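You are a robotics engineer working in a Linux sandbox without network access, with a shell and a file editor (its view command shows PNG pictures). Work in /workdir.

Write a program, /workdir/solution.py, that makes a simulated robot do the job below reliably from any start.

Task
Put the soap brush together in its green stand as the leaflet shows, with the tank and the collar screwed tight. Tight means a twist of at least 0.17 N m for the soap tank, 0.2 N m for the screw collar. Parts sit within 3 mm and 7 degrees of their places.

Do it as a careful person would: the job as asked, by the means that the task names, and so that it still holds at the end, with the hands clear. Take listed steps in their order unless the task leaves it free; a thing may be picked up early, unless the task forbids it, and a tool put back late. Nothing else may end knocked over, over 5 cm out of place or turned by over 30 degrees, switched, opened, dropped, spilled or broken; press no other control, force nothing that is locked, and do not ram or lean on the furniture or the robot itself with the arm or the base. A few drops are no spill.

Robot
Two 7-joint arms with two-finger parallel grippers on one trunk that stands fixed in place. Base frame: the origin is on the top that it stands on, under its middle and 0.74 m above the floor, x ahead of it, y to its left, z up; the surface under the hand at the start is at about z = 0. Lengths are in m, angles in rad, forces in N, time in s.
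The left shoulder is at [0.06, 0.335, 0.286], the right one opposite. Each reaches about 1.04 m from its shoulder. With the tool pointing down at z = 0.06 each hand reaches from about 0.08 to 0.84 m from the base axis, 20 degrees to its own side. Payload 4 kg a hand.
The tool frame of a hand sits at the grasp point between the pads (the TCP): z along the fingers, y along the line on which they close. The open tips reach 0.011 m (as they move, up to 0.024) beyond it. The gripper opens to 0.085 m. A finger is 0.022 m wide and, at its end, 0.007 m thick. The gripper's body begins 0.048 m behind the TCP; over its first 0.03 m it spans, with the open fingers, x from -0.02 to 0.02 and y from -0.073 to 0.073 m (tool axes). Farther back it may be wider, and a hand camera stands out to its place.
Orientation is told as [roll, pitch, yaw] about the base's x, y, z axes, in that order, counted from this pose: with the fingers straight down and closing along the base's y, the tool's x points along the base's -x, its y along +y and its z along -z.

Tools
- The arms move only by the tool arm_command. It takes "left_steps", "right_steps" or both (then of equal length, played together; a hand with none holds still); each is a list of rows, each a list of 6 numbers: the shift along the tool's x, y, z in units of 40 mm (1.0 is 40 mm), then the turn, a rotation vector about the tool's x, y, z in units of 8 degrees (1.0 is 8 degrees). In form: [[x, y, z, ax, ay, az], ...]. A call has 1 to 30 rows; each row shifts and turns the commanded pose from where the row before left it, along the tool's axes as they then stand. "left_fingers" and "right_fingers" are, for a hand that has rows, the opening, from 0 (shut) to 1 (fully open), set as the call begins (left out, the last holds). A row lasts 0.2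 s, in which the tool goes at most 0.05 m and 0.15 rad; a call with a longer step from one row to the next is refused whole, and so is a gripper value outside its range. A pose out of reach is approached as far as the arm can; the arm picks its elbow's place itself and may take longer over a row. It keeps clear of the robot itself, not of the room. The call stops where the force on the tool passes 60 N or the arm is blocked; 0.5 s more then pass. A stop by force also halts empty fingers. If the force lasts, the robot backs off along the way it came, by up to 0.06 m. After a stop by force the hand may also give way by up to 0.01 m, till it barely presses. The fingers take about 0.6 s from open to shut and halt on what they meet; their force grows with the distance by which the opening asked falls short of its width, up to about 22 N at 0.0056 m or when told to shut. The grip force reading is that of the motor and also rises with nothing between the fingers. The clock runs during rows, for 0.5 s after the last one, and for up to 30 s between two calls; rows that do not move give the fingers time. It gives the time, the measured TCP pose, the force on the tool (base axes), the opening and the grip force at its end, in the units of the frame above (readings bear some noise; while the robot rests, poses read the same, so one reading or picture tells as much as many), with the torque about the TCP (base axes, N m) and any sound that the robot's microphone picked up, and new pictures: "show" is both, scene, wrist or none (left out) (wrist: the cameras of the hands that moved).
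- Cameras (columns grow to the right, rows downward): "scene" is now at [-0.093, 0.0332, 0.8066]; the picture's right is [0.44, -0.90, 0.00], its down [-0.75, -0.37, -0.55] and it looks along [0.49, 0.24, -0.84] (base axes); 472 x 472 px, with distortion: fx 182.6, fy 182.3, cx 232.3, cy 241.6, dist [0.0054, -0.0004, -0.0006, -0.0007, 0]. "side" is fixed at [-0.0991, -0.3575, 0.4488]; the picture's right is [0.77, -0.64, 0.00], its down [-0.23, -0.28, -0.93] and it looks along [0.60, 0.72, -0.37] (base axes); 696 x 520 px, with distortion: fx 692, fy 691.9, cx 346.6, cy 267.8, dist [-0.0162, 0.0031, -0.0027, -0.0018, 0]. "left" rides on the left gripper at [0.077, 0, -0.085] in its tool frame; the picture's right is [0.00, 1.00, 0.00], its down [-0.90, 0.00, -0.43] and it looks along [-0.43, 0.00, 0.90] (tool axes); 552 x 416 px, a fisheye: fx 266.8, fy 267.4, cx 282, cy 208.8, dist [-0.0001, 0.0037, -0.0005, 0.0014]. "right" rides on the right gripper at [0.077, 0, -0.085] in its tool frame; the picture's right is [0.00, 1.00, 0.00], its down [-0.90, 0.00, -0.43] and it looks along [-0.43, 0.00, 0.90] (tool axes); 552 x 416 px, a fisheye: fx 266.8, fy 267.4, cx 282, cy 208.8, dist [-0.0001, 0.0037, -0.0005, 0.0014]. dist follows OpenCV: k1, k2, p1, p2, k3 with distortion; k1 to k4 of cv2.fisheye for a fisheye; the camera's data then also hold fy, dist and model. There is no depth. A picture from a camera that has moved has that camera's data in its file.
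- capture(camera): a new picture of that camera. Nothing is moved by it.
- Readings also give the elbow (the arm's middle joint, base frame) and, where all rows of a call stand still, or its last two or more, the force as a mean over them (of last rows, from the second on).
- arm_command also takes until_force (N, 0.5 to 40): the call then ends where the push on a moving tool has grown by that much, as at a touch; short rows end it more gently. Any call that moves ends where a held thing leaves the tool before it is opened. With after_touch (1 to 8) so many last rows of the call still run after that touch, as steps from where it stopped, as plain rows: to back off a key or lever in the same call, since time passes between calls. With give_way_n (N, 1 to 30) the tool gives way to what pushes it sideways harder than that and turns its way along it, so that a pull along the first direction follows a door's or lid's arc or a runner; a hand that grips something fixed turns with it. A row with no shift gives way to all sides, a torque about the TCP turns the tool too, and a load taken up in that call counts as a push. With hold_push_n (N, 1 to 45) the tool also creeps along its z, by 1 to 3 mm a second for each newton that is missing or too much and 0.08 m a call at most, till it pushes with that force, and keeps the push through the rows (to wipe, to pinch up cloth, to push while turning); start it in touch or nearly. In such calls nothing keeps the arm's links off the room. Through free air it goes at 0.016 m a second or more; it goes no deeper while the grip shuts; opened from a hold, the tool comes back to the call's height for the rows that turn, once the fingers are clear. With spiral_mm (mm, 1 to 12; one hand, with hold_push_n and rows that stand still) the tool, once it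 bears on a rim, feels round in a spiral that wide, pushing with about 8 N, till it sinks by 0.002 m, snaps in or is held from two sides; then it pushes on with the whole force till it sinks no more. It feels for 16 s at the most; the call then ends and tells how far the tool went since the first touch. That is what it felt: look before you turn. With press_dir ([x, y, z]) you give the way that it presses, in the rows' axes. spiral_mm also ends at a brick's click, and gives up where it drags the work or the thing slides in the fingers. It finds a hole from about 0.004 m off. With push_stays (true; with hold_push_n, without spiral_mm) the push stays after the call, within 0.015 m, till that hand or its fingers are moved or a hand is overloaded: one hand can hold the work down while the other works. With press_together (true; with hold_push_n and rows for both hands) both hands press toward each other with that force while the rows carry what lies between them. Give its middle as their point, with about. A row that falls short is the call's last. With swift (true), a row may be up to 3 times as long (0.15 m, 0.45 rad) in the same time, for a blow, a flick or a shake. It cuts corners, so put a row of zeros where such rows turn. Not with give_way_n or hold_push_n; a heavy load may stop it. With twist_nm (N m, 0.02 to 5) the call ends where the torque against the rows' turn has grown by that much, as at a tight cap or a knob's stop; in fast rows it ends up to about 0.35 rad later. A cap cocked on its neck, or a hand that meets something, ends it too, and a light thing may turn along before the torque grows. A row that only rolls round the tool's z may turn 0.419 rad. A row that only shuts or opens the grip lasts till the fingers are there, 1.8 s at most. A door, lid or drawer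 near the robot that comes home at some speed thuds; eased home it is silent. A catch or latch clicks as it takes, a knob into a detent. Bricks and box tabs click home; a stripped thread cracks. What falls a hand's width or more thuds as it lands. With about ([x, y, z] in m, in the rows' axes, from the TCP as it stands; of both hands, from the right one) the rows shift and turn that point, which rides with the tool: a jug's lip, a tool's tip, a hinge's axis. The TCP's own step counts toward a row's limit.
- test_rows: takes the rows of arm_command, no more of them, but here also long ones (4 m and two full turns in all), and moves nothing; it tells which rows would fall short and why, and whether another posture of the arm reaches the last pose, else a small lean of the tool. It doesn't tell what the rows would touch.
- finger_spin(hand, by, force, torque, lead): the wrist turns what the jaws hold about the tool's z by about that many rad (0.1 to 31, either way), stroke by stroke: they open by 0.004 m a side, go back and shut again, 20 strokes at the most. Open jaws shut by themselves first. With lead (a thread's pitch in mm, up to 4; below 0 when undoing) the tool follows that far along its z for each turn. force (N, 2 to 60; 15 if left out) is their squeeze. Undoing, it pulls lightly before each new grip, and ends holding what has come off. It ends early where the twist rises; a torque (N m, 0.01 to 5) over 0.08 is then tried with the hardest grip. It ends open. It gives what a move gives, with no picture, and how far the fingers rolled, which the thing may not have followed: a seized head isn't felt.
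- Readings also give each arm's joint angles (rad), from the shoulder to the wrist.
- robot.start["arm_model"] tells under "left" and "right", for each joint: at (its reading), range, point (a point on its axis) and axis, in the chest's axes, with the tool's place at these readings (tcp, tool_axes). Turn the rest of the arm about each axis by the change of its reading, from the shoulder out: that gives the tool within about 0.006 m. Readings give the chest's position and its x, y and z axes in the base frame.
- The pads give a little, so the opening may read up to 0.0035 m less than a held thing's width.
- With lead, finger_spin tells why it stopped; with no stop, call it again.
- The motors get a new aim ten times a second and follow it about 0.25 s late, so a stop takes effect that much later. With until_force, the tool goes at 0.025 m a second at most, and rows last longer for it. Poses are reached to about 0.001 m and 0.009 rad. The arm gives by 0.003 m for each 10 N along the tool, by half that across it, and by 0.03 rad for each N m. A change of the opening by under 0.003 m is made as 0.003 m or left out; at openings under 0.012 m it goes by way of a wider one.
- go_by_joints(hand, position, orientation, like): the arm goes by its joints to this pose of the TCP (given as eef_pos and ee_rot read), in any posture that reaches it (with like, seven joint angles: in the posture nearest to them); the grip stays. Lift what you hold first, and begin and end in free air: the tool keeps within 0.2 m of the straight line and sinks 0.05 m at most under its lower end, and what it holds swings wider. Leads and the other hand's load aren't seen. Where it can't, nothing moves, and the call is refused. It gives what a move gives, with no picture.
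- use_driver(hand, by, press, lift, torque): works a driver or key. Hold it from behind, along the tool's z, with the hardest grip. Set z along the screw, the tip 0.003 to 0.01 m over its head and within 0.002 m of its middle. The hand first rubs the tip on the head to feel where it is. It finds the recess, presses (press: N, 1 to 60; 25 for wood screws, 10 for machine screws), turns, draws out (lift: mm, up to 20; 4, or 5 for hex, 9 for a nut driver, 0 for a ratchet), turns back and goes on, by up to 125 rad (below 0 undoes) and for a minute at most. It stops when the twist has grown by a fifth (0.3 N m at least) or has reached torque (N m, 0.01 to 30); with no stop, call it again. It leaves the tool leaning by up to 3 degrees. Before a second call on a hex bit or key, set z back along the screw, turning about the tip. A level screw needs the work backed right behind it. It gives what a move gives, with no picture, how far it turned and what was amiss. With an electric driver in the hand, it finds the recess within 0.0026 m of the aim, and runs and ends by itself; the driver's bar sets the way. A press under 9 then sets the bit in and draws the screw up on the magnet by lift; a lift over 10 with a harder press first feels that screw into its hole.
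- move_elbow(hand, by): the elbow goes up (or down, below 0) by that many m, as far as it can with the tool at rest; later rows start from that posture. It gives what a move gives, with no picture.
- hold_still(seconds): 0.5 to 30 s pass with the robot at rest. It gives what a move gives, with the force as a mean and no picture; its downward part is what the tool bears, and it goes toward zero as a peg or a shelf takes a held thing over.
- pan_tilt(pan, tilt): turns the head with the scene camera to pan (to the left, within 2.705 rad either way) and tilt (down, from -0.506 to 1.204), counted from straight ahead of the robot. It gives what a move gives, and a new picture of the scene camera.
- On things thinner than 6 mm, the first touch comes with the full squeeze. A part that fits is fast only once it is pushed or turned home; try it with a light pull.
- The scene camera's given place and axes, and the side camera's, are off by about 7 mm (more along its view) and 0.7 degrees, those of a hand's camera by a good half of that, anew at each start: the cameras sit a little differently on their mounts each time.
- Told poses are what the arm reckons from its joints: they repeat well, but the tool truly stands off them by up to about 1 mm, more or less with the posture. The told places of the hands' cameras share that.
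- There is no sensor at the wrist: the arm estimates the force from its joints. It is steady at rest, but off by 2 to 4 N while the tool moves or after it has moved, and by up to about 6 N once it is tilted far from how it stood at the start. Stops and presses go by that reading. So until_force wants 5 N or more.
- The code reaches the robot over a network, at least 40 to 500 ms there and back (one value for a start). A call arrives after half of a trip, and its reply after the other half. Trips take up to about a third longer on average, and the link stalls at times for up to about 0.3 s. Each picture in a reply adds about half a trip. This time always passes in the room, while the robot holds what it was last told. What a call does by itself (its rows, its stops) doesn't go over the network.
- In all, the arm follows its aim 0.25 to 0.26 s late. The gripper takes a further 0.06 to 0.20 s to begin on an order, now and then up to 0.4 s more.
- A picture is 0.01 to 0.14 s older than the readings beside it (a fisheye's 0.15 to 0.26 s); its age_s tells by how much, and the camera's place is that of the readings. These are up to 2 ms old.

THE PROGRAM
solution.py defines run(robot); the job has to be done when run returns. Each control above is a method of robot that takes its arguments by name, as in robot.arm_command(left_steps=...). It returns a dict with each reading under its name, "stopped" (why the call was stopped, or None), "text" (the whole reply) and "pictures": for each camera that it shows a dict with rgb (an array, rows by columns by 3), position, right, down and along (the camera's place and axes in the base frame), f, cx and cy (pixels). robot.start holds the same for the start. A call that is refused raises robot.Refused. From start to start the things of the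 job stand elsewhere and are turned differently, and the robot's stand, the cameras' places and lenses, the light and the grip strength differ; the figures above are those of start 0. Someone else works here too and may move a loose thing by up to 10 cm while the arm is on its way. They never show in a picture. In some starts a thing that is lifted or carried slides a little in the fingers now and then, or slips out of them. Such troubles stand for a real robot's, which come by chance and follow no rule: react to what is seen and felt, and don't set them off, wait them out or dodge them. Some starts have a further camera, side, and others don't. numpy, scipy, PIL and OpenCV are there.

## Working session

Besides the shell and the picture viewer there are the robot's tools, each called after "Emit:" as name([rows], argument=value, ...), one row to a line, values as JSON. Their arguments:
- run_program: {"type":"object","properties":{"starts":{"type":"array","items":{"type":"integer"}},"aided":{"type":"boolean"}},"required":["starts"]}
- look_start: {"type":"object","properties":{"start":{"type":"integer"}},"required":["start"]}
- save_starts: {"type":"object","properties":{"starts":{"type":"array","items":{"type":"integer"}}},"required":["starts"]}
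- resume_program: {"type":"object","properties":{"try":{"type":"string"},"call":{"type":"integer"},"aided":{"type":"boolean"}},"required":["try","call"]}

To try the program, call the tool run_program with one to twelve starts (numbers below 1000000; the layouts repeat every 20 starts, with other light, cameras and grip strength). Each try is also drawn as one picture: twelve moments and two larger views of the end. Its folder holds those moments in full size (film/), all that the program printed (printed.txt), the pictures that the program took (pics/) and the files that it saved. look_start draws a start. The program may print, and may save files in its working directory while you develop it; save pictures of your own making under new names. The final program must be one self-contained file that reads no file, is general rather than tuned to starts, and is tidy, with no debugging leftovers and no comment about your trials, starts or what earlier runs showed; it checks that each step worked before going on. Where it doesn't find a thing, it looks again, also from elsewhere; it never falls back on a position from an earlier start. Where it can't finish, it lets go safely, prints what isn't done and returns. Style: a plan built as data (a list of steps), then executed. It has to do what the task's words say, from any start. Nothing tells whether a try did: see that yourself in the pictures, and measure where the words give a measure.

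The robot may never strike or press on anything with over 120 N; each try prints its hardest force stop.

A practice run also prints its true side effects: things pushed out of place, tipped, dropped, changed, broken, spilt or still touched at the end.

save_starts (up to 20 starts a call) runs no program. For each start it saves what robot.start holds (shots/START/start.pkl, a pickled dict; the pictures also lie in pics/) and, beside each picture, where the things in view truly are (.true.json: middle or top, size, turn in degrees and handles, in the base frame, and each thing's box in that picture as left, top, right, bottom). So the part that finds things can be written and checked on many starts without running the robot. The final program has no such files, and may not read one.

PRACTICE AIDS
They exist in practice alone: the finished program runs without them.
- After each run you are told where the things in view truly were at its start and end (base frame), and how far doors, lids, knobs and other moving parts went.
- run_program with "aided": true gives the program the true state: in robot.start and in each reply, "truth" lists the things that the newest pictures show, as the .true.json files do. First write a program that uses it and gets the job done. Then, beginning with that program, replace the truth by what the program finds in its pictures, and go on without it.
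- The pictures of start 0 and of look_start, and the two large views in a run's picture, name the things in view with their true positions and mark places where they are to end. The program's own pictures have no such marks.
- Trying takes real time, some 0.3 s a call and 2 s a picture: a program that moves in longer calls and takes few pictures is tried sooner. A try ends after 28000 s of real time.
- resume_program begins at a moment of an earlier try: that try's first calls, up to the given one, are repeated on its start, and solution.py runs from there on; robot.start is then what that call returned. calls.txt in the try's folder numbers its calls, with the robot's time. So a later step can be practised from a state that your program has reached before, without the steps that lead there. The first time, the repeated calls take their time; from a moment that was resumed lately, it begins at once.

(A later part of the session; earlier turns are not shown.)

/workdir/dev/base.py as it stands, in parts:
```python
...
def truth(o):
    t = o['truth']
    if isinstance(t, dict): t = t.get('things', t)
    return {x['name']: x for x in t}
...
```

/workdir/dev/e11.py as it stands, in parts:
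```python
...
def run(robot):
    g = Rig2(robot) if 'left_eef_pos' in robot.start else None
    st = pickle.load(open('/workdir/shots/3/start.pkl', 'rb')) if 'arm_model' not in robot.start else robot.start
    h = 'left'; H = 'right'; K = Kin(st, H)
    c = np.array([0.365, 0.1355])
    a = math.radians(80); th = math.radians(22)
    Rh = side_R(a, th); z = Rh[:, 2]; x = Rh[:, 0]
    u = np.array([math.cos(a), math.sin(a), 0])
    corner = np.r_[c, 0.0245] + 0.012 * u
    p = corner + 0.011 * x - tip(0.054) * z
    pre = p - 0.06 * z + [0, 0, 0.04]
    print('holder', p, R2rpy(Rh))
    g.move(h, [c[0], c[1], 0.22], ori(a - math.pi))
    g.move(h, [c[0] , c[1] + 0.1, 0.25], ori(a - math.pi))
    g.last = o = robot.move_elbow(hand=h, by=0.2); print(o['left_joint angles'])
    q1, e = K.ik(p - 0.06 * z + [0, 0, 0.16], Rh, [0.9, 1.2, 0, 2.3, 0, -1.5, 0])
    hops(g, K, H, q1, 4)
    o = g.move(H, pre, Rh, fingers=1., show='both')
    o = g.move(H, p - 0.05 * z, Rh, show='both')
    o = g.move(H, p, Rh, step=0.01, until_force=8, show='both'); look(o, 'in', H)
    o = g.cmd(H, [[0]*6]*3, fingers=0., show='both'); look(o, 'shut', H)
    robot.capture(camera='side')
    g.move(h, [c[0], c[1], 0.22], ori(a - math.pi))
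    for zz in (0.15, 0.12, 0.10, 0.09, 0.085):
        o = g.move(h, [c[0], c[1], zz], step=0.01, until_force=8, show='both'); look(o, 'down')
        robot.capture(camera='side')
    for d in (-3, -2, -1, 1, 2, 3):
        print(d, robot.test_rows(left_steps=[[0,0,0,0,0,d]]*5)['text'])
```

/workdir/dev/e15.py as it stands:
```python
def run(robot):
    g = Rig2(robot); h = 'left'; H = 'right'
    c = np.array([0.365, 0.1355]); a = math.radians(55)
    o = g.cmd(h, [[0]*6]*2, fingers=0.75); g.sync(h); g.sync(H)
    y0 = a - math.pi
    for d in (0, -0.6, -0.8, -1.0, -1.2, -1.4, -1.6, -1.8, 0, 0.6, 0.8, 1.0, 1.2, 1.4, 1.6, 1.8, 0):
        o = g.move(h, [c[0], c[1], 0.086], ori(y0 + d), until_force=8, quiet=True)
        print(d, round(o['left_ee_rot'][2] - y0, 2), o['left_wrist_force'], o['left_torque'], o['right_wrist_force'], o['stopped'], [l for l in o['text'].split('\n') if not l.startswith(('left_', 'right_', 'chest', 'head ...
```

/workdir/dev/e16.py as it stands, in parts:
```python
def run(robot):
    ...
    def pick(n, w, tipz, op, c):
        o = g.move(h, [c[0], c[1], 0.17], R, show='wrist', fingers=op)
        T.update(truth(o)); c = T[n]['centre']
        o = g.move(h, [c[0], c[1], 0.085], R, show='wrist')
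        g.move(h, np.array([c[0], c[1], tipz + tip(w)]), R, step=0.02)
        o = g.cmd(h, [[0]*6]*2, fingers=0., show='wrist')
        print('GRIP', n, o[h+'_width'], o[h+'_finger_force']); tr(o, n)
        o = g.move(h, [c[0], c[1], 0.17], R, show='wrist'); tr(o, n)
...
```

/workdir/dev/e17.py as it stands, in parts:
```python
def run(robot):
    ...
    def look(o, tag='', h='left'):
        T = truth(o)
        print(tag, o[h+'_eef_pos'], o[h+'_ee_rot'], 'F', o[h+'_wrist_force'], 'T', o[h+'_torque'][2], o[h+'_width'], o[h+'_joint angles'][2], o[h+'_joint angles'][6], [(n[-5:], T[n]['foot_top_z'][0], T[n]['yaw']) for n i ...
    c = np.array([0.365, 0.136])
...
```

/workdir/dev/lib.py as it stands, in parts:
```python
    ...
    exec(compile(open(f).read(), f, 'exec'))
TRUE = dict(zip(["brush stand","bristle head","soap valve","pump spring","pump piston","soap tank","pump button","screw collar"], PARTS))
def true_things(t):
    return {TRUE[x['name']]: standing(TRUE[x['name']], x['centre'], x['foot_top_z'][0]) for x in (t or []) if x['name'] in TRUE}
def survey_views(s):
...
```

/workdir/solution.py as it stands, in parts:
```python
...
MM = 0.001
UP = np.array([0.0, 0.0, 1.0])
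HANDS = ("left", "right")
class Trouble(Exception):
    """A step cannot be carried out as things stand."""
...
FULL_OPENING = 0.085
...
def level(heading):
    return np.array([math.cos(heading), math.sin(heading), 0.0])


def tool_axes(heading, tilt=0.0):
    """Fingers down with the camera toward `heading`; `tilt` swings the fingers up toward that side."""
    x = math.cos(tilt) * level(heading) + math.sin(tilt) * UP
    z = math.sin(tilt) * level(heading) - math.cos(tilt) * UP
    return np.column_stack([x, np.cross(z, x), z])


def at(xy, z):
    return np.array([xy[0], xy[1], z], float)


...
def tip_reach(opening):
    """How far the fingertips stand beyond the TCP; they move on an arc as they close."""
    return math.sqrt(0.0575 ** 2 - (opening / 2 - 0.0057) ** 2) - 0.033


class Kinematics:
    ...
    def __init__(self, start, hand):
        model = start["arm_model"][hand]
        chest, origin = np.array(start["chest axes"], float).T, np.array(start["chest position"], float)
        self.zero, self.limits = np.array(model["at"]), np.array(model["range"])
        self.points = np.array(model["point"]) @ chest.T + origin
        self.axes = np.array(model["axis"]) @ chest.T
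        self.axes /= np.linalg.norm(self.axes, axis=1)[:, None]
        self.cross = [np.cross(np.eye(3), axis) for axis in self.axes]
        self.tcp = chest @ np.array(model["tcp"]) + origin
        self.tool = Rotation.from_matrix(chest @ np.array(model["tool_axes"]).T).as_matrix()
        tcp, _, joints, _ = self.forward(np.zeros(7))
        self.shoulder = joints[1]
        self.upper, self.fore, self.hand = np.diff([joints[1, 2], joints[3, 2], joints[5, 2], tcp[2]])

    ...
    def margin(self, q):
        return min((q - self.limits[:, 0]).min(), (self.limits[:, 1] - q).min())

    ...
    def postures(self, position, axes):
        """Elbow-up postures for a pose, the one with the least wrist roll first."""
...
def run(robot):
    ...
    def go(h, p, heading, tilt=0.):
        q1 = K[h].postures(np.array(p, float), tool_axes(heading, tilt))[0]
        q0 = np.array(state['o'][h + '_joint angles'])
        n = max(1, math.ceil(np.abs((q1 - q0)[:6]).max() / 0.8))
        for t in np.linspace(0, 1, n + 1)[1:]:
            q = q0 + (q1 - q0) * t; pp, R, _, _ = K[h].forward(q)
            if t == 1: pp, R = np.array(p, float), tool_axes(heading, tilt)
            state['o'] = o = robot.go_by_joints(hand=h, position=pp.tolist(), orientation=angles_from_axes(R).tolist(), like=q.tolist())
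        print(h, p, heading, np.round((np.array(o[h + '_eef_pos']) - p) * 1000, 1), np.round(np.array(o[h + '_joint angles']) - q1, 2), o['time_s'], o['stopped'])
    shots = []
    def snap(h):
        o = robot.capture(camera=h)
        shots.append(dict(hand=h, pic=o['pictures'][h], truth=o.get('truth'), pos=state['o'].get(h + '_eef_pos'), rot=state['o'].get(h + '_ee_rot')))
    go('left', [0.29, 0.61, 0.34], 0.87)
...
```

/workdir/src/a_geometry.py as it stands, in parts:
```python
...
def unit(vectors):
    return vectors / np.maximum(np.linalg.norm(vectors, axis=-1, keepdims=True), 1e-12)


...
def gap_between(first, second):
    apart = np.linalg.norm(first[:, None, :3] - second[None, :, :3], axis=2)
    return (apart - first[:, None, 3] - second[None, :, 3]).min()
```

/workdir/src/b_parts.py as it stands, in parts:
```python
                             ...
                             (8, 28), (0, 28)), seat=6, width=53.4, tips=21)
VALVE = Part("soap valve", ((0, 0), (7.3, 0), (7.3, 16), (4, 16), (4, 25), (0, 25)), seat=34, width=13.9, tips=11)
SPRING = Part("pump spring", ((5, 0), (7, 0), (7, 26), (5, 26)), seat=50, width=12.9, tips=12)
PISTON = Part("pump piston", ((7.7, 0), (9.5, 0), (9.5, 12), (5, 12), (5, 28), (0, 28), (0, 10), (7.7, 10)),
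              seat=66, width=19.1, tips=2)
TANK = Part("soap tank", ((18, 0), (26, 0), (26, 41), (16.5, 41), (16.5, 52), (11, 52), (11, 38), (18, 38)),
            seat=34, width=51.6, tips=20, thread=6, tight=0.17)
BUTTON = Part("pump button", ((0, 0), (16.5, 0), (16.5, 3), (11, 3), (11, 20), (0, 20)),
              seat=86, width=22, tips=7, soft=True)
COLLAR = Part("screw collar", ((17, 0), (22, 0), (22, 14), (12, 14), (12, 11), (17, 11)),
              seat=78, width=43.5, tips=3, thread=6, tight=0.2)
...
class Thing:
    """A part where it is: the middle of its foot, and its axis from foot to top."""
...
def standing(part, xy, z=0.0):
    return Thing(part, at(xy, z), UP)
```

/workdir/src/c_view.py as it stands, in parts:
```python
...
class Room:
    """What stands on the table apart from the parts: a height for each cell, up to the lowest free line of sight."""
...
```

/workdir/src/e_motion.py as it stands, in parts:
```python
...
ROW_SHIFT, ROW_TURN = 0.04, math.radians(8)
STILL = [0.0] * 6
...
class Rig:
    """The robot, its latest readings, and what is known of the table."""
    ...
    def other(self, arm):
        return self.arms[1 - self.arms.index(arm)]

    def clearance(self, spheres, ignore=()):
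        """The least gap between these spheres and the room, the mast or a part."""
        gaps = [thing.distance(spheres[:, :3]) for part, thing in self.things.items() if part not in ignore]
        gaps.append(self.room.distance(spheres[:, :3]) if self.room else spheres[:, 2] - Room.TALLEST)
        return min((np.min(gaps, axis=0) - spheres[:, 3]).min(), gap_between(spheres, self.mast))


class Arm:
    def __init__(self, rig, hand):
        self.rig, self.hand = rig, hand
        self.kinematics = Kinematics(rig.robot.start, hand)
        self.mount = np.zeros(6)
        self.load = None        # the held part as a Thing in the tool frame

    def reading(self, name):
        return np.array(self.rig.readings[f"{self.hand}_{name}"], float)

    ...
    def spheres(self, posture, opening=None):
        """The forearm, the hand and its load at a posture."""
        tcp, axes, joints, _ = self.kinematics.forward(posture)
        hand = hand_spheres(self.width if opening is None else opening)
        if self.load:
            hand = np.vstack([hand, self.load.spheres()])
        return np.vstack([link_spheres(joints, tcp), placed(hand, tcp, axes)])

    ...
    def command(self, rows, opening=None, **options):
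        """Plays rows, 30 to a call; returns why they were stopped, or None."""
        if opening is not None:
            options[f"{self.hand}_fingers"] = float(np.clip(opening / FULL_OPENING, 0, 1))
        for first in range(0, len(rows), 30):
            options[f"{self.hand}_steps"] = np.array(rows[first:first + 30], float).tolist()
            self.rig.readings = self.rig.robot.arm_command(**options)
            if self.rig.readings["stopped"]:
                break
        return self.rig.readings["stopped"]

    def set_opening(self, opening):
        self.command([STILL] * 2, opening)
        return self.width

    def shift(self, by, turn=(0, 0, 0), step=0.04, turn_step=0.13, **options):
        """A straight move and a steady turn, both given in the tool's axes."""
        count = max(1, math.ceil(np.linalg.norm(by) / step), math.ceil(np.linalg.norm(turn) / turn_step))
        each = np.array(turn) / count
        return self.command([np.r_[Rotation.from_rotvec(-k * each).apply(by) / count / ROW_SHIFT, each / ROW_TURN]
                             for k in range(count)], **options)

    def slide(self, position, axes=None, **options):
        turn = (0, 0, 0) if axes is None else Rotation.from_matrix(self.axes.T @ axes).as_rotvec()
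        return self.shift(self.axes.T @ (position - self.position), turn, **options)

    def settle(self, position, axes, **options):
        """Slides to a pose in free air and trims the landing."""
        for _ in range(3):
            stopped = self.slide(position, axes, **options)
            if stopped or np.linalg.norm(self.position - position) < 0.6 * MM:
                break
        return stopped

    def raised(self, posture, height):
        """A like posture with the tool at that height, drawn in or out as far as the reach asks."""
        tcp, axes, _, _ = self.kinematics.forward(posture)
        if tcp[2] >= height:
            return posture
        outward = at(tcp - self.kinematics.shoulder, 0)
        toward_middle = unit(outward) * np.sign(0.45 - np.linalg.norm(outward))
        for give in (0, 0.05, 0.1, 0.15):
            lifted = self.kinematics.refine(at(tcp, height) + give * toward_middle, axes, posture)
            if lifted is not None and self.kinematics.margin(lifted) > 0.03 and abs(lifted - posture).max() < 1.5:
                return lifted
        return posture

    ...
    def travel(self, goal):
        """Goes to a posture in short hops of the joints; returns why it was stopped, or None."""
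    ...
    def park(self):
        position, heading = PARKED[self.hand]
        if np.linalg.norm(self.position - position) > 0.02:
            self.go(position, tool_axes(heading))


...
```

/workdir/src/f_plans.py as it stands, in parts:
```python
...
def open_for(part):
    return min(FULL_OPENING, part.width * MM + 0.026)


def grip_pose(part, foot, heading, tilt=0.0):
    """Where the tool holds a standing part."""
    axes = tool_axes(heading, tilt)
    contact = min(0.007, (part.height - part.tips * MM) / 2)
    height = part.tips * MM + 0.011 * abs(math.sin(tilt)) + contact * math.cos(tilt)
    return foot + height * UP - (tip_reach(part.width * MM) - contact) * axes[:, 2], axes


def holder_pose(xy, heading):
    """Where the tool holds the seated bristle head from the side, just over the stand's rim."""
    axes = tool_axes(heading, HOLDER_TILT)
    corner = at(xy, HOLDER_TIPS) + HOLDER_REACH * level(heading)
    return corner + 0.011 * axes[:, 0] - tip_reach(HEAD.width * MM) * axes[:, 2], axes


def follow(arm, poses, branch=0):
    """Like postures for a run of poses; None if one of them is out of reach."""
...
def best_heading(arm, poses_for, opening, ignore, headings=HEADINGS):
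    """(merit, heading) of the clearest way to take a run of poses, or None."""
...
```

```bash
cd /workdir && cat > dev/recorder.py <<'E'


# ---- development only: records calls and pictures
import pickle, time as _time
TRUE = dict(zip(["brush stand","bristle head","soap valve","pump spring","pump piston","soap tank","pump button","screw collar"], PARTS))
class Recorder:
    def __init__(s, robot):
        s.r = robot; s.start = robot.start; s.Refused = robot.Refused; s.n = 0; s.last = robot.start
        s.log = open('log.txt', 'w', buffering=1); s.shots = open('shots.pkl', 'wb'); s.truth = {}; s.tag = ''; s.seen = {}
        s.note_truth(robot.start)
    def note(s, *a): print(*a, file=s.log)
    def note_truth(s, o):
        for x in o.get('truth') or []:
            if x['name'] in TRUE: s.truth[x['name']] = x
    def changes(s):
        out = []
        for n, x in s.truth.items():
            now = (*[round(v * 1000) for v in x['centre']], round(x['yaw']), x['tilt'])
            if s.seen.get(n) != now: out.append('%s%s' % (n.split()[1], now)); s.seen[n] = now
        return ' '.join(out)
    def __getattr__(s, name):
        def call(**k):
            s.n += 1
            try: o = getattr(s.r, name)(**k)
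            except s.Refused as e:
                s.note(s.n, name, 'REFUSED', e); raise
            s.note_truth(o)
            if name == 'capture':
                pic = dict(o['pictures'][k['camera']]); pic['rgb'] = cv2.imencode('.png', pic['rgb'])[1].tobytes()
                pickle.dump(dict(n=s.n, tag=s.tag, hand=k['camera'], pic=pic, truth=dict(s.truth), fresh=[x['name'] for x in o.get('truth') or []], readings={a: b for a, b in s.last.items() if a.startswith(HANDS)}), s.shots); s.shots.flush()
                s.note(s.n, 'PIC', k['camera'], s.tag, s.changes())
                return o
            if 'time_s' in o:
                s.last = o; h = k.get('hand') or ('left' if 'left_steps' in k else 'right')
                opts = {a: (round(b, 3) if isinstance(b, float) else b) for a, b in k.items() if not a.endswith('steps') and a not in ('hand', 'position', 'orientation', 'like')}
                extra = [l for l in o['text'].split('\n') if l and not l.startswith(('left_', 'right_', 'chest', 'head', 'time', 'left joints', 'right joints'))]
                s.note(s.n, 't%.0f' % o['time_s'], name[:3], h[0], len(k.get(h + '_steps', ())), opts or '', np.round(np.array(o[h + '_eef_pos']) * 1000, 1).tolist(), o[h + '_ee_rot'], 'F', o[h + '_wrist_force'], 'Tz', o[h + '_torque'][2], 'w', o[h + '_width'], o[h + '_finger_force'], 'q3', o[h + '_joint angles'][2], o['stopped'] or '', extra or '', s.changes())
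            return o
        return call
E
cat > dev/job_aided.py <<'E'


SURVEY = [("right", (0.585, -0.12, 0.35), 0.0), ("right", (0.33, 0.10, 0.30), 1.57), ("right", (0.25, 0.05, 0.30), 2.9),
          ("right", (0.32, -0.05, 0.30), -0.9), ("right", *PARKED["right"]),
          ("left", *PARKED["left"]), ("left", (0.585, 0.36, 0.35), 0.0), ("left", (0.585, 0.10, 0.35), 0.0),
          ("left", (0.33, 0.17, 0.30), -1.57), ("left", (0.33, 0.33, 0.30), 1.6)]

class Job:
    def __init__(s, robot):
        s.R = robot; s.rig = Rig(robot); s.stack = [STAND]
    def look(s, arm, tag):
        s.R.tag = tag; v = arm.look(); s.update(); return v
    def update(s):
        for n, x in s.R.truth.items():
            p = TRUE[n]
            if any(a.load and a.load.part is p for a in s.rig.arms): s.rig.things.pop(p, None)
            else: s.rig.things[p] = standing(p, x['centre'], x['centre'][2] - p.height / 2 if p in s.stack else 0)
    def true(s, part): return [x for n, x in s.R.truth.items() if TRUE[n] is part][0]
    def top(s): return max(s.rig.things[p].foot[2] + p.height for p in s.stack)
    def survey(s):
        arms = dict(zip(HANDS, s.rig.arms)); views = []
        for arm in s.rig.arms: arm.slide(at(arm.position, max(arm.position[2], 0.32)))
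        arms['left'].park()
        for hand, p, h in SURVEY:
            arms[hand].go(p, tool_axes(h)); views.append(s.look(arms[hand], 'survey'))
        s.rig.room = Room(views, s.rig.things.values())
        for arm in s.rig.arms[:]:
            s.rig.other(arm).park()
            done = 0
            for part in (STAND, COLLAR, HEAD):
                foot = s.rig.things[part].foot
                for h in (0.3, 0.3 + math.pi / 2):
                    poses = [(at(foot, 0.13) - 0.04 * level(k), tool_axes(k)) for k in (h, h + math.pi)]
                    qs = [follow(arm, [p]) for p in poses]
                    if not done and all(qs) and all(s.rig.clearance(arm.spheres(q[0])) > 0.02 for q in qs):
                        for q in qs: arm.travel(q[0]); s.look(arm, 'calib ' + part.name)
                        done = 1
    def pick_poses(s, part, h, tilt):
        p, R = grip_pose(part, s.rig.things[part].foot, h, tilt)
        return [(p + (part.height - part.tips * MM + 0.06) * UP, R), (p + 0.03 * UP, R), (p, R)]
    def place_poses(s, part, h, tilt, xy=None):
        xy = s.rig.things[s.stack[min(1, len(s.stack) - 1)]].foot if xy is None else xy
        p, R = grip_pose(part, at(xy, 0), h, tilt)
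        return [(p + (s.top() + 0.03) * UP - LOOK_BACK * level(h), R), (p + (s.top() + 0.012) * UP, R), (p + (part.seat + part.thread) * MM * UP, R)]
    def choose(s, part):
        found = []
        for tilt in TILTS:
            for arm in s.rig.arms:
                a = best_heading(arm, lambda h: s.pick_poses(part, h, tilt), open_for(part), [part])
                b = a and best_heading(arm, lambda h: s.place_poses(part, h, tilt), open_for(part), s.stack + [part])
                if b: found.append((min(a[0], b[0]) - 0.02 * abs(tilt) + (0.002 if np.linalg.norm(arm.position - PARKED[arm.hand][0]) > 0.05 else 0), arm.hand, tilt, a, b))
            if found and max(found)[0] > AMPLE: break
        if not found: raise Trouble('no grasp for ' + part.name)
        s.R.note('CHOOSE', part.name, max(found))
        _, hand, tilt, a, b = max(found)
        return s.rig.arms[HANDS.index(hand)], tilt, a[1], b[1]
    def fit(s, part):
        for attempt in range(5):
            arm, tilt, h0, h1 = s.choose(part)
            s.rig.other(arm).park()
            foot = s.rig.things[part].foot
            arm.set_opening(open_for(part))
            arm.go(*s.pick_poses(part, h0, tilt)[0])
            s.look(arm, 'hover ' + part.name)
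            if np.linalg.norm(s.rig.things[part].foot - foot) > 0.008: s.R.note('MOVED at hover', part.name); continue
            p, R = s.pick_poses(part, h0, tilt)[-1]
            arm.settle(p + (part.height - part.tips * MM + 0.012) * UP, R)
            s.look(arm, 'close ' + part.name)
            if np.linalg.norm(s.rig.things[part].foot - foot) > 0.008:
                s.R.note('MOVED at close', part.name); arm.slide(p + 0.1 * UP); continue
            if arm.slide(p, R, until_force=8): s.R.note('BLOCKED', part.name); arm.slide(p + 0.1 * UP); s.look(arm, 'blocked ' + part.name); continue
            w = arm.set_opening(0.0185 if part.soft else 0)
            if abs(w - part.width * MM) > 0.004:
                s.R.note('MISSED', part.name); s.look(arm, 'missed ' + part.name); arm.set_opening(open_for(part)); arm.slide(p + 0.1 * UP); s.look(arm, 'after ' + part.name); continue
            thing = s.rig.things.pop(part)
            arm.load = Thing(part, arm.axes.T @ (thing.foot - arm.position), arm.axes.T @ UP)
            def inhand(tag):
                s.look(arm, tag + ' ' + part.name); x = s.true(part)
                d = arm.axes.T @ (np.array(x['centre']) - arm.position) - arm.load.middle
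                s.R.note('INHAND', tag, part.name, np.round(d * 1000, 1), x['tilt'], arm.width)
                if np.linalg.norm(d) > 0.02: raise Trouble('dropped %s %s %s' % (part.name, tag, x))
                return d
            inhand('gripped')
            arm.slide(p + 0.075 * UP); inhand('lifted')
            arm.go(*s.place_poses(part, h1, tilt)[0]); inhand('aside')
            poses = s.place_poses(part, h1, tilt)
            arm.settle(*poses[1]); d = inhand('over')
            if np.linalg.norm(d) > 0.0018: s.R.note('SLID', part.name)
            p, R = s.place_poses(part, h1, tilt)[2]
            if np.linalg.norm(d) > 0.0018: p = p - R @ d; arm.settle(at(p, arm.position[2]), R)
            stop = arm.slide(p - 0.003 * UP, R, step=0.0025, until_force=6)
            s.R.note('SEAT', part.name, np.round((arm.position - p) * 1000, 1), stop)
            inhand('seated')
            arm.set_opening(min(FULL_OPENING, part.width * MM + 0.016)); arm.load = None; s.stack.append(part)
            arm.slide(at(arm.position, 0) + poses[0][0][2] * UP + (0.02 + part.height / 2) * UP)
            s.look(arm, 'after ' + part.name)
            x = s.true(part); s.R.note('RESULT', part.name, x)
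            if abs(x['foot_top_z'][0] - (part.seat + part.thread) * MM) > 0.002: raise Trouble('not seated %s' % x)
            return
        raise Trouble('gave up ' + part.name)
    def holder_poses(s, xy, h):
        p, R = holder_pose(xy, h); back = p - 0.02 * level(h)
        return [(back + (s.top() + 0.01) * UP, R), (back + 0.04 * UP, R), (back, R), (p, R)]
    def turner_pose(s, part, xy, h, sunk):
        tips = 66 * MM if part is TANK else (part.seat + part.thread + part.tips) * MM - sunk
        return at(xy, tips + tip_reach(part.width * MM)), tool_axes(h)
    def screw_plan(s, part):
        xy = s.rig.things[HEAD].foot; found = []
        for holder in s.rig.arms:
            turner = s.rig.other(holder)
            for h in np.arange(36) * math.pi / 18:
                p, _ = s.turner_pose(part, xy, h, 0)
                T = follow(turner, [(p + 0.08 * UP, tool_axes(h + STROKE / 2))] + [(p, tool_axes(h + k * STROKE / 2)) for k in (1, 0, -1)])
                for branch in (0, 1) if T else ():
                    H = follow(holder, s.holder_poses(xy, h), branch)
                    if not H: continue
                    a = min(s.rig.clearance(holder.spheres(q, FULL_OPENING), s.stack) for q in H)
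                    b = min(s.rig.clearance(turner.spheres(q, 0.07), s.stack) for q in T)
                    A, B = holder.spheres(H[-1]), turner.spheres(T[2])
                    c = min(gap_between(A[:10], B), gap_between(A, B[:10]))
                    m = min(holder.kinematics.margin(q) for q in H)
                    found.append((min(a, b, c, 0.03) + 0.01 * min(m, 0.4) - 0.004 * branch, holder.hand, round(h, 3), branch, round(a, 3), round(b, 3), round(c, 3), round(m, 2), H[0].round(2).tolist(), H, T))
        found.sort(key=lambda f: -f[0])
        for f in found[:4]: s.R.note('SCREWPLAN', f[:9])
        if not found or found[0][0] < 0.003: raise Trouble('no screw plan')
        return found[0]
    def screw(s, part):
        f = s.screw_plan(part); holder = s.rig.arms[HANDS.index(f[1])]; turner = s.rig.other(holder); h = f[2]; H, T = f[9:]
        turner.park(); holder.set_opening(FULL_OPENING); holder.travel(H[0])
        s.look(holder, 'holder over ' + part.name)
        xy = s.rig.things[HEAD].foot; poses = s.holder_poses(xy, h)
        holder.settle(*poses[0]); a = holder.slide(*poses[2], until_force=8); s.look(holder, 'holder down ' + part.name); b = holder.slide(*poses[3], until_force=8)
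        if a or b: raise Trouble('holder blocked')
        holder.set_opening(0); s.look(holder, 'holder grip ' + part.name)
        opening = part.width * MM + 0.012
        turner.set_opening(opening + 0.008); turner.travel(T[0]); s.look(turner, 'turner over ' + part.name)
        xy = s.rig.things[part].foot; total = 0
        p, R = s.turner_pose(part, xy, h + STROKE / 2, 0)
        turner.settle(p + 0.04 * UP, R)
        if turner.slide(p, R, until_force=8): raise Trouble('turner blocked')
        for stroke in range(24):
            turner.settle(*s.turner_pose(part, xy, h + STROKE / 2, min(part.thread * MM, total / 2 / math.pi * PITCH)))
            turner.set_opening(0); R0 = turner.axes
            stop = turner.shift([0, 0, 0.001], [0, 0, STROKE], turn_step=0.075, twist_nm=0.25)
            got = Rotation.from_matrix(R0.T @ turner.axes).as_rotvec()[2]
            tight = False
            if stop:
                s.R.note('TWIST', turner.reading('torque'), holder.reading('torque'))
                if STROKE - got > 0.1:
                    tight = turner.shift([0, 0, 0], [0, 0, min(0.45, STROKE - got)], turn_step=0.015, twist_nm=0.3)
                    s.R.note('TWIST2', turner.reading('torque'), holder.reading('torque'))
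                    got = Rotation.from_matrix(R0.T @ turner.axes).as_rotvec()[2]
            total += got; s.R.note('STROKE', stroke, round(math.degrees(total)))
            turner.set_opening(opening)
            if stroke % 5 == 0 or tight: s.look(holder, 'holder stroke ' + part.name)
            if tight: break
        turner.slide(turner.position + 0.08 * UP); s.look(turner, 'turner after ' + part.name); turner.park()
        holder.set_opening(FULL_OPENING); holder.slide(*poses[2]); holder.slide(*poses[0]); s.look(holder, 'holder after ' + part.name); holder.park()
        s.R.note('SCREWED', part.name, round(math.degrees(total)), s.true(part))

def run(robot):
    R = Recorder(robot); job = Job(R)
    try:
        job.survey()
        for part in PARTS[1:]:
            job.fit(part)
            if part.thread: job.screw(part)
        print('done')
    except (Trouble, robot.Refused) as e:
        print('TROUBLE', e); R.note('TROUBLE', e)
        for arm in job.rig.arms: job.look(arm, 'trouble')
E
cat src/[a-f]_*.py dev/recorder.py dev/job_aided.py > solution.py; python3 -c "import solution"
```

```text
(no output)
```

Emit:
run_program(starts=[3], aided=true)

```text
start 3: the program ran to its end; ended at 204 s after 112 calls; force stops 0; side effects: none; picture: runs/021_start3/film.png
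truly, at the start (base frame, m): brush stand middle [0.364, 0.137, 0.011], turned 129.0 degrees; bristle head middle [0.482, 0.302, 0.019], turned 69.0 degrees; soap valve middle [0.367, 0.303, 0.013], turned -83.0 degrees; pump spring middle [0.269, 0.08, 0.013], turned -114.0 degrees; pump piston middle [0.243, 0.19, 0.014], turned -60.0 degrees; pump button middle [0.443, -0.129, 0.01], turned -62.0 degrees; soap tank middle [0.271, 0.006, 0.026], turned 73.0 degrees; screw collar middle [0.491, 0.196, 0.007], turned 78.0 degrees; caddy divider middle [0.328, -0.193, 0.081], turned 0.0 degrees; olive slice middle [0.411, 0.51, 0.021], turned -90.0 degrees; salami slice middle [0.329, 0.51, 0.021], turned -90.0 degrees; serving board middle [0.429, 0.51, 0.005], turned -90.0 degrees; leaflet middle [0.637, 0.11, 0.133], turned -90.0 degrees; plate hoop middle [0.328, -0.223, 0.052], turned -90.0 degrees; garlic dip middle [0.494, 0.545, 0.024], turned -90.0 degrees; pesto dip middle [0.534, 0.475, 0.024], turned -90.0 degrees
truly, at the end (base frame, m): brush stand middle [0.364, 0.137, 0.011], turned 129.0 degrees; bristle head middle [0.364, 0.136, 0.025], turned -60.0 degrees; soap valve middle [0.367, 0.139, 0.049], turned -102.0 degrees; pump spring middle [0.29, 0.035, 0.006], turned 74.0 degrees; pump piston middle [0.243, 0.19, 0.014], turned -60.0 degrees; pump button middle [0.443, -0.129, 0.01], turned -62.0 degrees; soap tank middle [0.271, 0.006, 0.026], turned 73.0 degrees; screw collar middle [0.491, 0.196, 0.007], turned 78.0 degrees; leaflet middle [0.637, 0.11, 0.133], turned -90.0 degrees; plate hoop middle [0.328, -0.373, 0.052], turned -90.0 degrees; plate hoop middle [0.328, -0.343, 0.052], turned -90.0 degrees; plate hoop middle [0.328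, -0.313, 0.052], turned -90.0 degrees; plate hoop middle [0.328, -0.283, 0.052], turned -90.0 degrees; caddy divider middle [0.328, -0.193, 0.081], turned 0.0 degrees; drainer base middle [0.373, -0.575, 0.016], turned -90.0 degrees; long rail middle [0.226, -0.41, 0.005], turned -90.0 degrees
TROUBLE not seated {'name': 'pump spring', 'centre': [0.29, 0.035, 0.006], 'size': [0.014, 0.014, 0.026], 'yaw': 74.0, 'tilt': 90, 'foot_top_z': [-0.003, 0.015]}
```

```bash
cd /workdir; sed -n '50,200p' runs/021_start3/log.txt | cut -c1-250
```

```text
49 PIC left hover bristle head 
50 t134 arm l 2  [482.2, 301.6, 70.6] [-0.005, 0.0, 0.784] F [-0.3, 0.0, 0.7] Tz -0.03 w 0.0792 0.1 q3 -0.042   
51 PIC left close bristle head 
52 t136 arm l 1 {'until_force': 8} [481.0, 301.8, 41.3] [0.002, -0.002, 0.79] F [1.3, -0.2, -0.7] Tz -0.1 w 0.0792 0.0 q3 -0.035   
53 t138 arm l 2 {'left_fingers': 0.0} [481.1, 302.5, 41.3] [0.002, -0.002, 0.79] F [1.0, 0.0, -0.3] Tz -0.11 w 0.0541 42.3 q3 -0.035   head(481, 303, 19, 69, 0)
54 PIC left gripped bristle head 
INHAND gripped bristle head [-0.   1.4  0. ] 0 0.0541
55 t139 arm l 2  [482.1, 302.4, 116.9] [0.0, -0.002, 0.79] F [0.4, -1.3, 0.8] Tz -0.1 w 0.0541 43.1 q3 -0.035   head(482, 303, 95, 69, 0)
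56 PIC left lifted bristle head head(482, 303, 94, 69, 0)
INHAND lifted bristle head [-0.1  1.5  0.6] 0 0.0541
57 t147 go_ l 0  [437.8, 187.5, 104.6] [-0.002, -0.002, 2.745] F [1.7, -1.9, -0.7] Tz 0.06 w 0.0541 42.0 q3 -0.007   head(438, 188, 82, -179, 0)
58 t154 go_ l 0  [364.1, 97.3, 93.4] [0.002, 0.002, -1.569] F [0.4, 0.9, 0.4] Tz -0.02 w 0.0535 42.4 q3 0.056   head(364, 97, 71, -60, 0)
59 PIC left aside bristle head 
INHAND aside bristle head [-0.1  0.9  0.1] 0 0.0535
60 t155 arm l 2  [363.7, 136.6, 75.6] [0.0, -0.002, -1.571] F [0.2, 0.5, 2.0] Tz 0.11 w 0.0535 42.4 q3 0.017   head(364, 137, 53, -60, 0)
61 PIC left over bristle head 
INHAND over bristle head [0.7 1.3 0.3] 0 0.0535
62 t159 arm l 13 {'until_force': 6} [364.2, 136.0, 47.7] [0.0, 0.0, -1.571] F [-0.2, 0.3, 2.4] Tz 0.27 w 0.0535 42.3 q3 0.021 stopped in row 13 (left hand): the force on the tool changed by as much as was asked; the commanded pose now lies on the row
SEAT bristle head [ 0.2 -1.   0.2] stopped in row 13 (left hand): the force on the tool changed by as much as was asked; the commanded pose now lies on the row's line, as far along as the tool got
63 PIC left seated bristle head 
INHAND seated bristle head [0.2 0.8 0.4] 0 0.0535
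64 t160 arm l 2 {'left_fingers': 0.816} [364.1, 136.0, 47.6] [-0.002, 0.0, -1.571] F [-0.2, 0.2, 1.8] Tz 0.25 w 0.0693 0.1 q3 0.021   
65 t162 arm l 3  [364.0, 136.8, 133.0] [0.0, 0.0, -1.571] F [-0.7, -1.7, 0.9] Tz -0.05 w 0.0693 0.1 q3 0.042   
66 PIC left after bristle head 
RESULT bristle head {'name': 'bristle head', 'centre': [0.364, 0.136, 0.025], 'size': [0.054, 0.054, 0.038], 'yaw': -60.0, 'tilt': 0, 'foot_top_z': [0.006, 0.044]}
CHOOSE soap valve (np.float64(0.01945011147093869), 'left', 0.0, (np.float64(0.017450111470938688), np.float64(2.0943951023931953)), (np.float64(0.01782979006128999), np.float64(1.5707963267948966)))
67 t164 arm l 2 {'left_fingers': 0.469} [363.9, 136.8, 132.6] [0.0, 0.0, -1.571] F [-0.6, -2.1, 0.9] Tz -0.04 w 0.0399 0.1 q3 0.042   
68 t166 go_ l 0  [366.8, 303.7, 109.2] [0.002, 0.0, -1.049] F [-0.5, 0.6, 0.3] Tz 0.19 w 0.0399 0.1 q3 0.031   
69 PIC left hover soap valve 
70 t167 arm l 2  [366.4, 302.4, 61.7] [0.0, 0.002, -1.049] F [0.2, -0.5, 1.1] Tz 0.12 w 0.0399 0.1 q3 0.031   
71 t168 arm l 1  [367.4, 302.6, 61.9] [0.001, 0.002, -1.042] F [0.0, -0.6, 1.2] Tz 0.1 w 0.0399 0.0 q3 0.035   
72 t169 arm l 1  [367.4, 302.6, 60.6] [-0.002, -0.007, -1.051] F [-0.4, -0.5, 2.2] Tz 0.18 w 0.0399 0.1 q3 0.021   
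73 PIC left close soap valve 
74 t171 arm l 1 {'until_force': 8} [366.5, 303.4, 36.0] [0.0, 0.002, -1.049] F [-0.8, 1.0, 0.5] Tz 0.16 w 0.0399 0.0 q3 0.03   
75 t172 arm l 2 {'left_fingers': 0.0} [366.5, 303.5, 36.1] [0.0, 0.002, -1.049] F [-0.9, 1.1, 0.5] Tz 0.17 w 0.0139 42.9 q3 0.03   
76 PIC left gripped soap valve 
INHAND gripped soap valve [ 0.   0.  -0.5] 0 0.0139
77 t174 arm l 2  [367.4, 302.6, 110.7] [0.0, 0.002, -1.049] F [0.8, -0.2, 0.0] Tz -0.04 w 0.0139 42.8 q3 0.066   valve(368, 302, 87, -83, 0)
78 PIC left lifted soap valve 
INHAND lifted soap valve [-0.1  0.   0.1] 0 0.0139
79 t176 go_ l 0  [364.1, 95.7, 109.6] [0.002, 0.0, -1.569] F [0.1, -0.3, -0.5] Tz -0.06 w 0.0139 42.5 q3 0.021   valve(364, 95, 86, -113, 0)
80 PIC left aside soap valve 
INHAND aside soap valve [ 0.  -0.3  0. ] 0 0.0139
81 t177 arm l 2  [363.1, 136.4, 90.8] [0.002, -0.002, -1.567] F [-0.8, -0.1, 0.8] Tz -0.1 w 0.0139 43.0 q3 0.023   valve(363, 136, 67, -113, 0)
82 t178 arm l 1  [365.3, 136.3, 91.4] [0.002, 0.0, -1.576] F [-0.9, 0.9, -0.3] Tz -0.12 w 0.0139 42.8 q3 0.021   valve(365, 136, 68, -114, 0)
83 t179 arm l 1  [363.8, 135.9, 91.7] [-0.007, -0.002, -1.576] F [-1.4, 0.2, 0.7] Tz -0.1 w 0.0139 42.7 q3 0.016   valve(364, 135, 68, -114, 0)
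84 PIC left over soap valve 
INHAND over soap valve [-0.1  0.2  0.1] 0 0.0139
85 t182 arm l 11 {'until_force': 6} [363.4, 136.0, 78.0] [0.0, 0.0, -1.568] F [-0.5, 0.8, 0.5] Tz 0.2 w 0.0139 42.5 q3 0.026 stopped in row 9 (left hand): the force on the tool changed by as much as was asked; the commanded pose now lies on the row's
SEAT soap valve [-0.6  0.   8.5] stopped in row 9 (left hand): the force on the tool changed by as much as was asked; the commanded pose now lies on the row's line, as far along as the tool got
86 PIC left seated soap valve 
INHAND seated soap valve [-0.3  0.4 -0.6] 0 0.0139
87 t183 arm l 2 {'left_fingers': 0.352} [363.4, 136.0, 77.9] [0.0, 0.0, -1.568] F [-0.6, 0.6, -0.3] Tz 0.2 w 0.0304 0.0 q3 0.026   valve(366, 139, 50, -102, 24)
88 t184 arm l 2  [362.9, 135.5, 141.8] [0.002, 0.0, -1.569] F [-0.4, 0.9, 0.8] Tz -0.05 w 0.0304 0.0 q3 0.04   
89 PIC left after soap valve 
RESULT soap valve {'name': 'soap valve', 'centre': [0.366, 0.139, 0.05], 'size': [0.015, 0.015, 0.025], 'yaw': -102.0, 'tilt': 24, 'foot_top_z': [0.034, 0.065]}
CHOOSE pump spring (np.float64(0.019508668118972727), 'left', 0.0, (np.float64(0.017508668118972726), np.float64(1.5707963267948966)), (np.float64(0.017860224014206807), np.float64(1.5707963267948966)))
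90 t186 arm l 2 {'left_fingers': 0.458} [363.3, 136.0, 141.5] [0.0, 0.0, -1.567] F [-0.5, 1.4, 0.6] Tz -0.02 w 0.0396 0.0 q3 0.04   
91 t188 go_ l 0  [268.6, 79.4, 110.5] [0.001, 0.002, -1.567] F [-0.1, 0.8, -0.4] Tz -0.02 w 0.0396 0.1 q3 0.019   
92 PIC left hover pump spring 
93 t189 arm l 2  [269.3, 81.1, 62.6] [0.0, 0.0, -1.576] F [0.3, -0.4, -0.5] Tz 0.01 w 0.0396 0.1 q3 0.017   
94 t190 arm l 1  [268.9, 79.0, 62.9] [0.001, 0.0, -1.567] F [1.4, -0.2, 0.9] Tz -0.06 w 0.0396 0.1 q3 0.021   
95 t191 arm l 1  [269.6, 80.2, 61.8] [0.002, 0.0, -1.576] F [0.6, -0.1, 0.8] Tz 0.01 w 0.0396 0.0 q3 0.019   
96 PIC left close pump spring 
97 t192 arm l 1 {'until_force': 8} [268.0, 80.4, 36.9] [0.0, 0.002, -1.567] F [-0.2, 1.5, 0.6] Tz 0.01 w 0.0396 0.0 q3 0.021   
98 t194 arm l 2 {'left_fingers': 0.0} [268.0, 80.4, 37.0] [0.0, 0.002, -1.567] F [-0.1, 1.4, 0.6] Tz 0.03 w 0.0129 42.6 q3 0.021   spring(268, 80, 13, -113, 0)
99 PIC left gripped pump spring 
INHAND gripped pump spring [ 0. -1.  0.] 0 0.0129
100 t195 arm l 2  [269.3, 80.7, 111.7] [0.0, 0.0, -1.567] F [1.2, -1.6, 0.3] Tz 0.0 w 0.0129 42.5 q3 0.045   spring(270, 80, 88, -113, 0)
101 PIC left lifted pump spring 
INHAND lifted pump spring [-0.3 -0.3 -0.3] 0 0.0129
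102 t197 go_ l 0  [364.0, 95.8, 128.7] [-0.002, 0.002, -1.567] F [0.9, 0.4, -0.5] Tz 0.07 w 0.0129 42.9 q3 0.026   spring(364, 96, 105, -113, 0)
103 PIC left aside pump spring 
INHAND aside pump spring [ 0.6 -1.  -0.3] 0 0.0129
104 t198 arm l 2  [363.8, 136.1, 111.5] [0.0, -0.007, -1.576] F [0.0, 0.5, 2.1] Tz -0.02 w 0.0129 42.6 q3 0.026   spring(364, 136, 88, -114, 0)
105 PIC left over pump spring 
INHAND over pump spring [ 0.5 -0.8 -0.5] 0 0.0129
106 t201 arm l 12 {'until_force': 6} [364.5, 136.1, 98.5] [-0.002, 0.002, -1.576] F [-0.6, -1.6, 1.3] Tz 0.18 w 0.0129 43.1 q3 0.035 stopped in row 9 (left hand): the force on the tool changed by as much as was asked; the commanded pose now lies on t
SEAT pump spring [ 0.5  0.1 12. ] stopped in row 9 (left hand): the force on the tool changed by as much as was asked; the commanded pose now lies on the row's line, as far along as the tool got
107 PIC left seated pump spring valve(367, 139, 49, -101, 24) spring(365, 136, 75, -114, 0)
INHAND seated pump spring [ 0.3 -0.5 -0.5] 0 0.0129
108 t202 arm l 2 {'left_fingers': 0.34} [364.6, 136.1, 98.5] [0.0, 0.002, -1.576] F [-0.3, -1.3, -0.2] Tz 0.17 w 0.0287 0.2 q3 0.035   valve(367, 139, 49, -102, 23) spring(295, 51, 7, 74, 90)
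109 t203 arm l 2  [364.1, 136.0, 161.6] [0.002, 0.0, -1.576] F [1.9, -0.2, 0.1] Tz -0.09 w 0.0287 0.0 q3 0.045   spring(290, 35, 6, 74, 90)
110 PIC left after pump spring 
RESULT pump spring {'name': 'pump spring', 'centre': [0.29, 0.035, 0.006], 'size': [0.014, 0.014, 0.026], 'yaw': 74.0, 'tilt': 90, 'foot_top_z': [-0.003, 0.015]}
TROUBLE not seated {'name': 'pump spring', 'centre': [0.29, 0.035, 0.006], 'size': [0.014, 0.014, 0.026], 'yaw': 74.0, 'tilt': 90, 'foot_top_z': [-0.003, 0.015]}
111 PIC left trouble 
112 PIC right trouble 
```

```bash
cd /workdir && python3 - <<'E'
s=open('dev/recorder.py').read()
s=s.replace("s.note_truth(robot.start)\n","""s.note_truth(robot.start)
        if 'arm_model' not in s.start:
            base = pickle.load(open('/workdir/shots/3/start.pkl', 'rb'))
            s.start = {**base, **s.start, 'pictures': base['pictures']}
""",1)
s=s.replace("o['stopped'] or '', extra","('STOP ' + o['stopped'][8:].split('; the commanded')[0].replace('the force on the tool changed by as much as was asked', 'force')) if o['stopped'] else '', extra")
s=s.replace("if l and not l.startswith(('left_',","if l and not l.startswith(('stopped', 'left_',")
open('dev/recorder.py','w').write(s)
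s=open('src/e_motion.py').read()
i=s.index('    def shift(self'); j=s.index('    def raised(')
s=s[:i]+'''    def slide(self, position, axes=None, step=0.04, turn_step=0.13, **options):
        """A straight move with a steady turn from the pose last commanded; returns why it was stopped, or None."""
        start, start_axes = self.aim
        axes = start_axes if axes is None else axes
        shift, turn = start_axes.T @ (position - start), Rotation.from_matrix(start_axes.T @ axes).as_rotvec()
        count = max(1, math.ceil(np.linalg.norm(shift) / step), math.ceil(np.linalg.norm(turn) / turn_step))
        rows = [np.r_[Rotation.from_rotvec(-turn * k / count).apply(shift) / ROW_SHIFT, turn / ROW_TURN] / count
                for k in range(count)]
        stopped = self.command(rows, **options)
        self.aim = (position, axes)
        if stopped:
            way = unit(position - start)
            self.aim = (start + way * (way @ (self.position - start)), self.axes if turn @ turn > 1e-3 else axes)
        if np.linalg.norm(self.aim[0] - self.position) > 0.008:
            self.aim = (self.position, self.axes)
        return stopped

    def rise(self, by, **options):
        return self.slide(self.aim[0] + by * UP, **options)

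'''+s[j:]
s=s.replace('''        self.load = None        # the held part as a Thing in the tool frame
''','''        self.load = None        # the held part as a Thing in the tool frame
        self.aim = (self.position, self.axes)
''')
s=s.replace('''                if self.rig.readings["stopped"]:
                    return self.rig.readings["stopped"]
        return None''','''                if self.rig.readings["stopped"]:
                    self.aim = (self.position, self.axes)
                    return self.rig.readings["stopped"]
                self.aim = (tcp, axes)
        return None''')
open('src/e_motion.py','w').write(s)
E
sed -i 's/\.settle(/.slide(/g' dev/job_aided.py
cat > dev/x1.py <<'E'
def run(robot):
    R = Recorder(robot); rig = Rig(R); arm = rig.arms[0]
    arm.look()
    axes = tool_axes(math.pi / 2)
    def over(dx, dy):
        c = R.truth['bristle head']['centre']
        p, _ = grip_pose(VALVE, at(c, 0) + np.array([dx, dy, 0]) * MM, math.pi / 2)
        arm.slide(at(arm.aim[0], p[2] + 0.052))
        arm.travel(arm.kinematics.postures(p + 0.06 * UP, axes)[0])
        arm.slide(p + 0.048 * UP, axes)
        return p + 0.034 * UP
    rig.clearance = lambda *a, **k: 0.05
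    for dx, dy in [(0, 0), (0, -0.8), (0, 0.8), (0.8, 0), (-0.8, 0), (0, -1.6), (1.6, 0), (0, 2.5), (-2.5, 0)]:
        p = over(dx, dy)
        arm.slide(p - 0.003 * UP, step=0.0025, until_force=12)
        R.note('A', dx, dy, np.round((arm.position - p) * 1000, 1))
        if arm.position[2] - p[2] > 0.002:
            arm.command([STILL] * 3, hold_push_n=10, spiral_mm=4); arm.aim = (arm.position, arm.axes)
            R.note('B', dx, dy, np.round((arm.position - p) * 1000, 1))
E
cat src/[a-f]_*.py dev/recorder.py dev/x1.py > solution.py
```

```text
(no output)
```

Emit:
resume_program(try="021_start3", call=84, aided=true)

```text
start 3: the program crashed; ended at 179 s after 0 calls; force stops 0; side effects: sb valve is still touched; picture: runs/022_start3/film.png
truly, at the start (base frame, m): brush stand middle [0.364, 0.137, 0.011], turned 129.0 degrees; bristle head middle [0.482, 0.302, 0.019], turned 69.0 degrees; soap valve middle [0.367, 0.303, 0.013], turned -83.0 degrees; pump spring middle [0.269, 0.08, 0.013], turned -114.0 degrees; pump piston middle [0.243, 0.19, 0.014], turned -60.0 degrees; pump button middle [0.443, -0.129, 0.01], turned -62.0 degrees; soap tank middle [0.271, 0.006, 0.026], turned 73.0 degrees; screw collar middle [0.491, 0.196, 0.007], turned 78.0 degrees; caddy divider middle [0.328, -0.193, 0.081], turned 0.0 degrees; olive slice middle [0.411, 0.51, 0.021], turned -90.0 degrees; salami slice middle [0.329, 0.51, 0.021], turned -90.0 degrees; serving board middle [0.429, 0.51, 0.005], turned -90.0 degrees; leaflet middle [0.637, 0.11, 0.133], turned -90.0 degrees; plate hoop middle [0.328, -0.223, 0.052], turned -90.0 degrees; garlic dip middle [0.494, 0.545, 0.024], turned -90.0 degrees; pesto dip middle [0.534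, 0.475, 0.024], turned -90.0 degrees
truly, at the end (base frame, m): brush stand middle [0.364, 0.137, 0.011], turned 129.0 degrees; bristle head middle [0.364, 0.136, 0.025], turned -60.0 degrees; soap valve middle [0.364, 0.135, 0.068], turned -114.0 degrees; pump spring middle [0.269, 0.08, 0.013], turned -114.0 degrees; pump piston middle [0.243, 0.19, 0.014], turned -60.0 degrees; pump button middle [0.443, -0.129, 0.01], turned -62.0 degrees; soap tank middle [0.271, 0.006, 0.026], turned 73.0 degrees; screw collar middle [0.491, 0.196, 0.007], turned 78.0 degrees; leaflet middle [0.637, 0.11, 0.133], turned -90.0 degrees; plate hoop middle [0.328, -0.373, 0.052], turned -90.0 degrees; plate hoop middle [0.328, -0.343, 0.052], turned -90.0 degrees; plate hoop middle [0.328, -0.313, 0.052], turned -90.0 degrees; caddy divider middle [0.328, -0.193, 0.081], turned 0.0 degrees; plate hoop middle [0.328, -0.283, 0.052], turned -90.0 degrees; drainer base middle [0.373, -0.575, 0.016], turned -90.0 degrees; long rail middle [0.226, -0.41, 0.005], turned -90.0 degrees
Traceback (most recent call last):
  File "solution.py", line 603, in run
    R = Recorder(robot); rig = Rig(R); arm = rig.arms[0]
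                               ~~~^^^
  File "solution.py", line 362, in __init__
    head = np.array(robot.start["pictures"]["scene"]["position"])
                    ~~~~~~~~~~~~~~~~~~~~~~~^^^^^^^^^
KeyError: 'scene'
```

```bash
cd /workdir; grep -E "^[AB] |spiral|until" runs/022_start3/log.txt | cut -c1-420
```

```text
(no output)
```

```bash
cd /workdir && sed -i "s/if 'arm_model' not in s.start:/if s.start.get('time_s') != 0:/" dev/recorder.py && cat src/[a-f]_*.py dev/recorder.py dev/x1.py > solution.py; grep -n "arm_model\|time_s" dev/recorder.py | head; ls runs/022_start3
```

```text
11:        if s.start.get('time_s') != 0:
36:            if 'time_s' in o:
40:                s.note(s.n, 't%.0f' % o['time_s'], name[:3], h[0], len(k.get(h + '_steps', ())), opts or '', np.round(np.array(o[h + '_eef_pos']) * 1000, 1).tolist(), o[h + '_ee_rot'], 'F', o[h + '_wrist_force'], 'Tz', o[h + '_torque'][2], 'w', o[h + '_width'], o[h + '_finger_force'], 'q3', o[h + '_joint angles'][2], ('STOP ' + o['stopped'][8:].split('; the commanded')[0].replace('the force on the tool changed by as much as was asked', 'force')) if o['stopped'] else '', extra or '', s.changes())
calls.txt
film
film.png
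log.txt
pics
printed.txt
shots.pkl
solution.py
```

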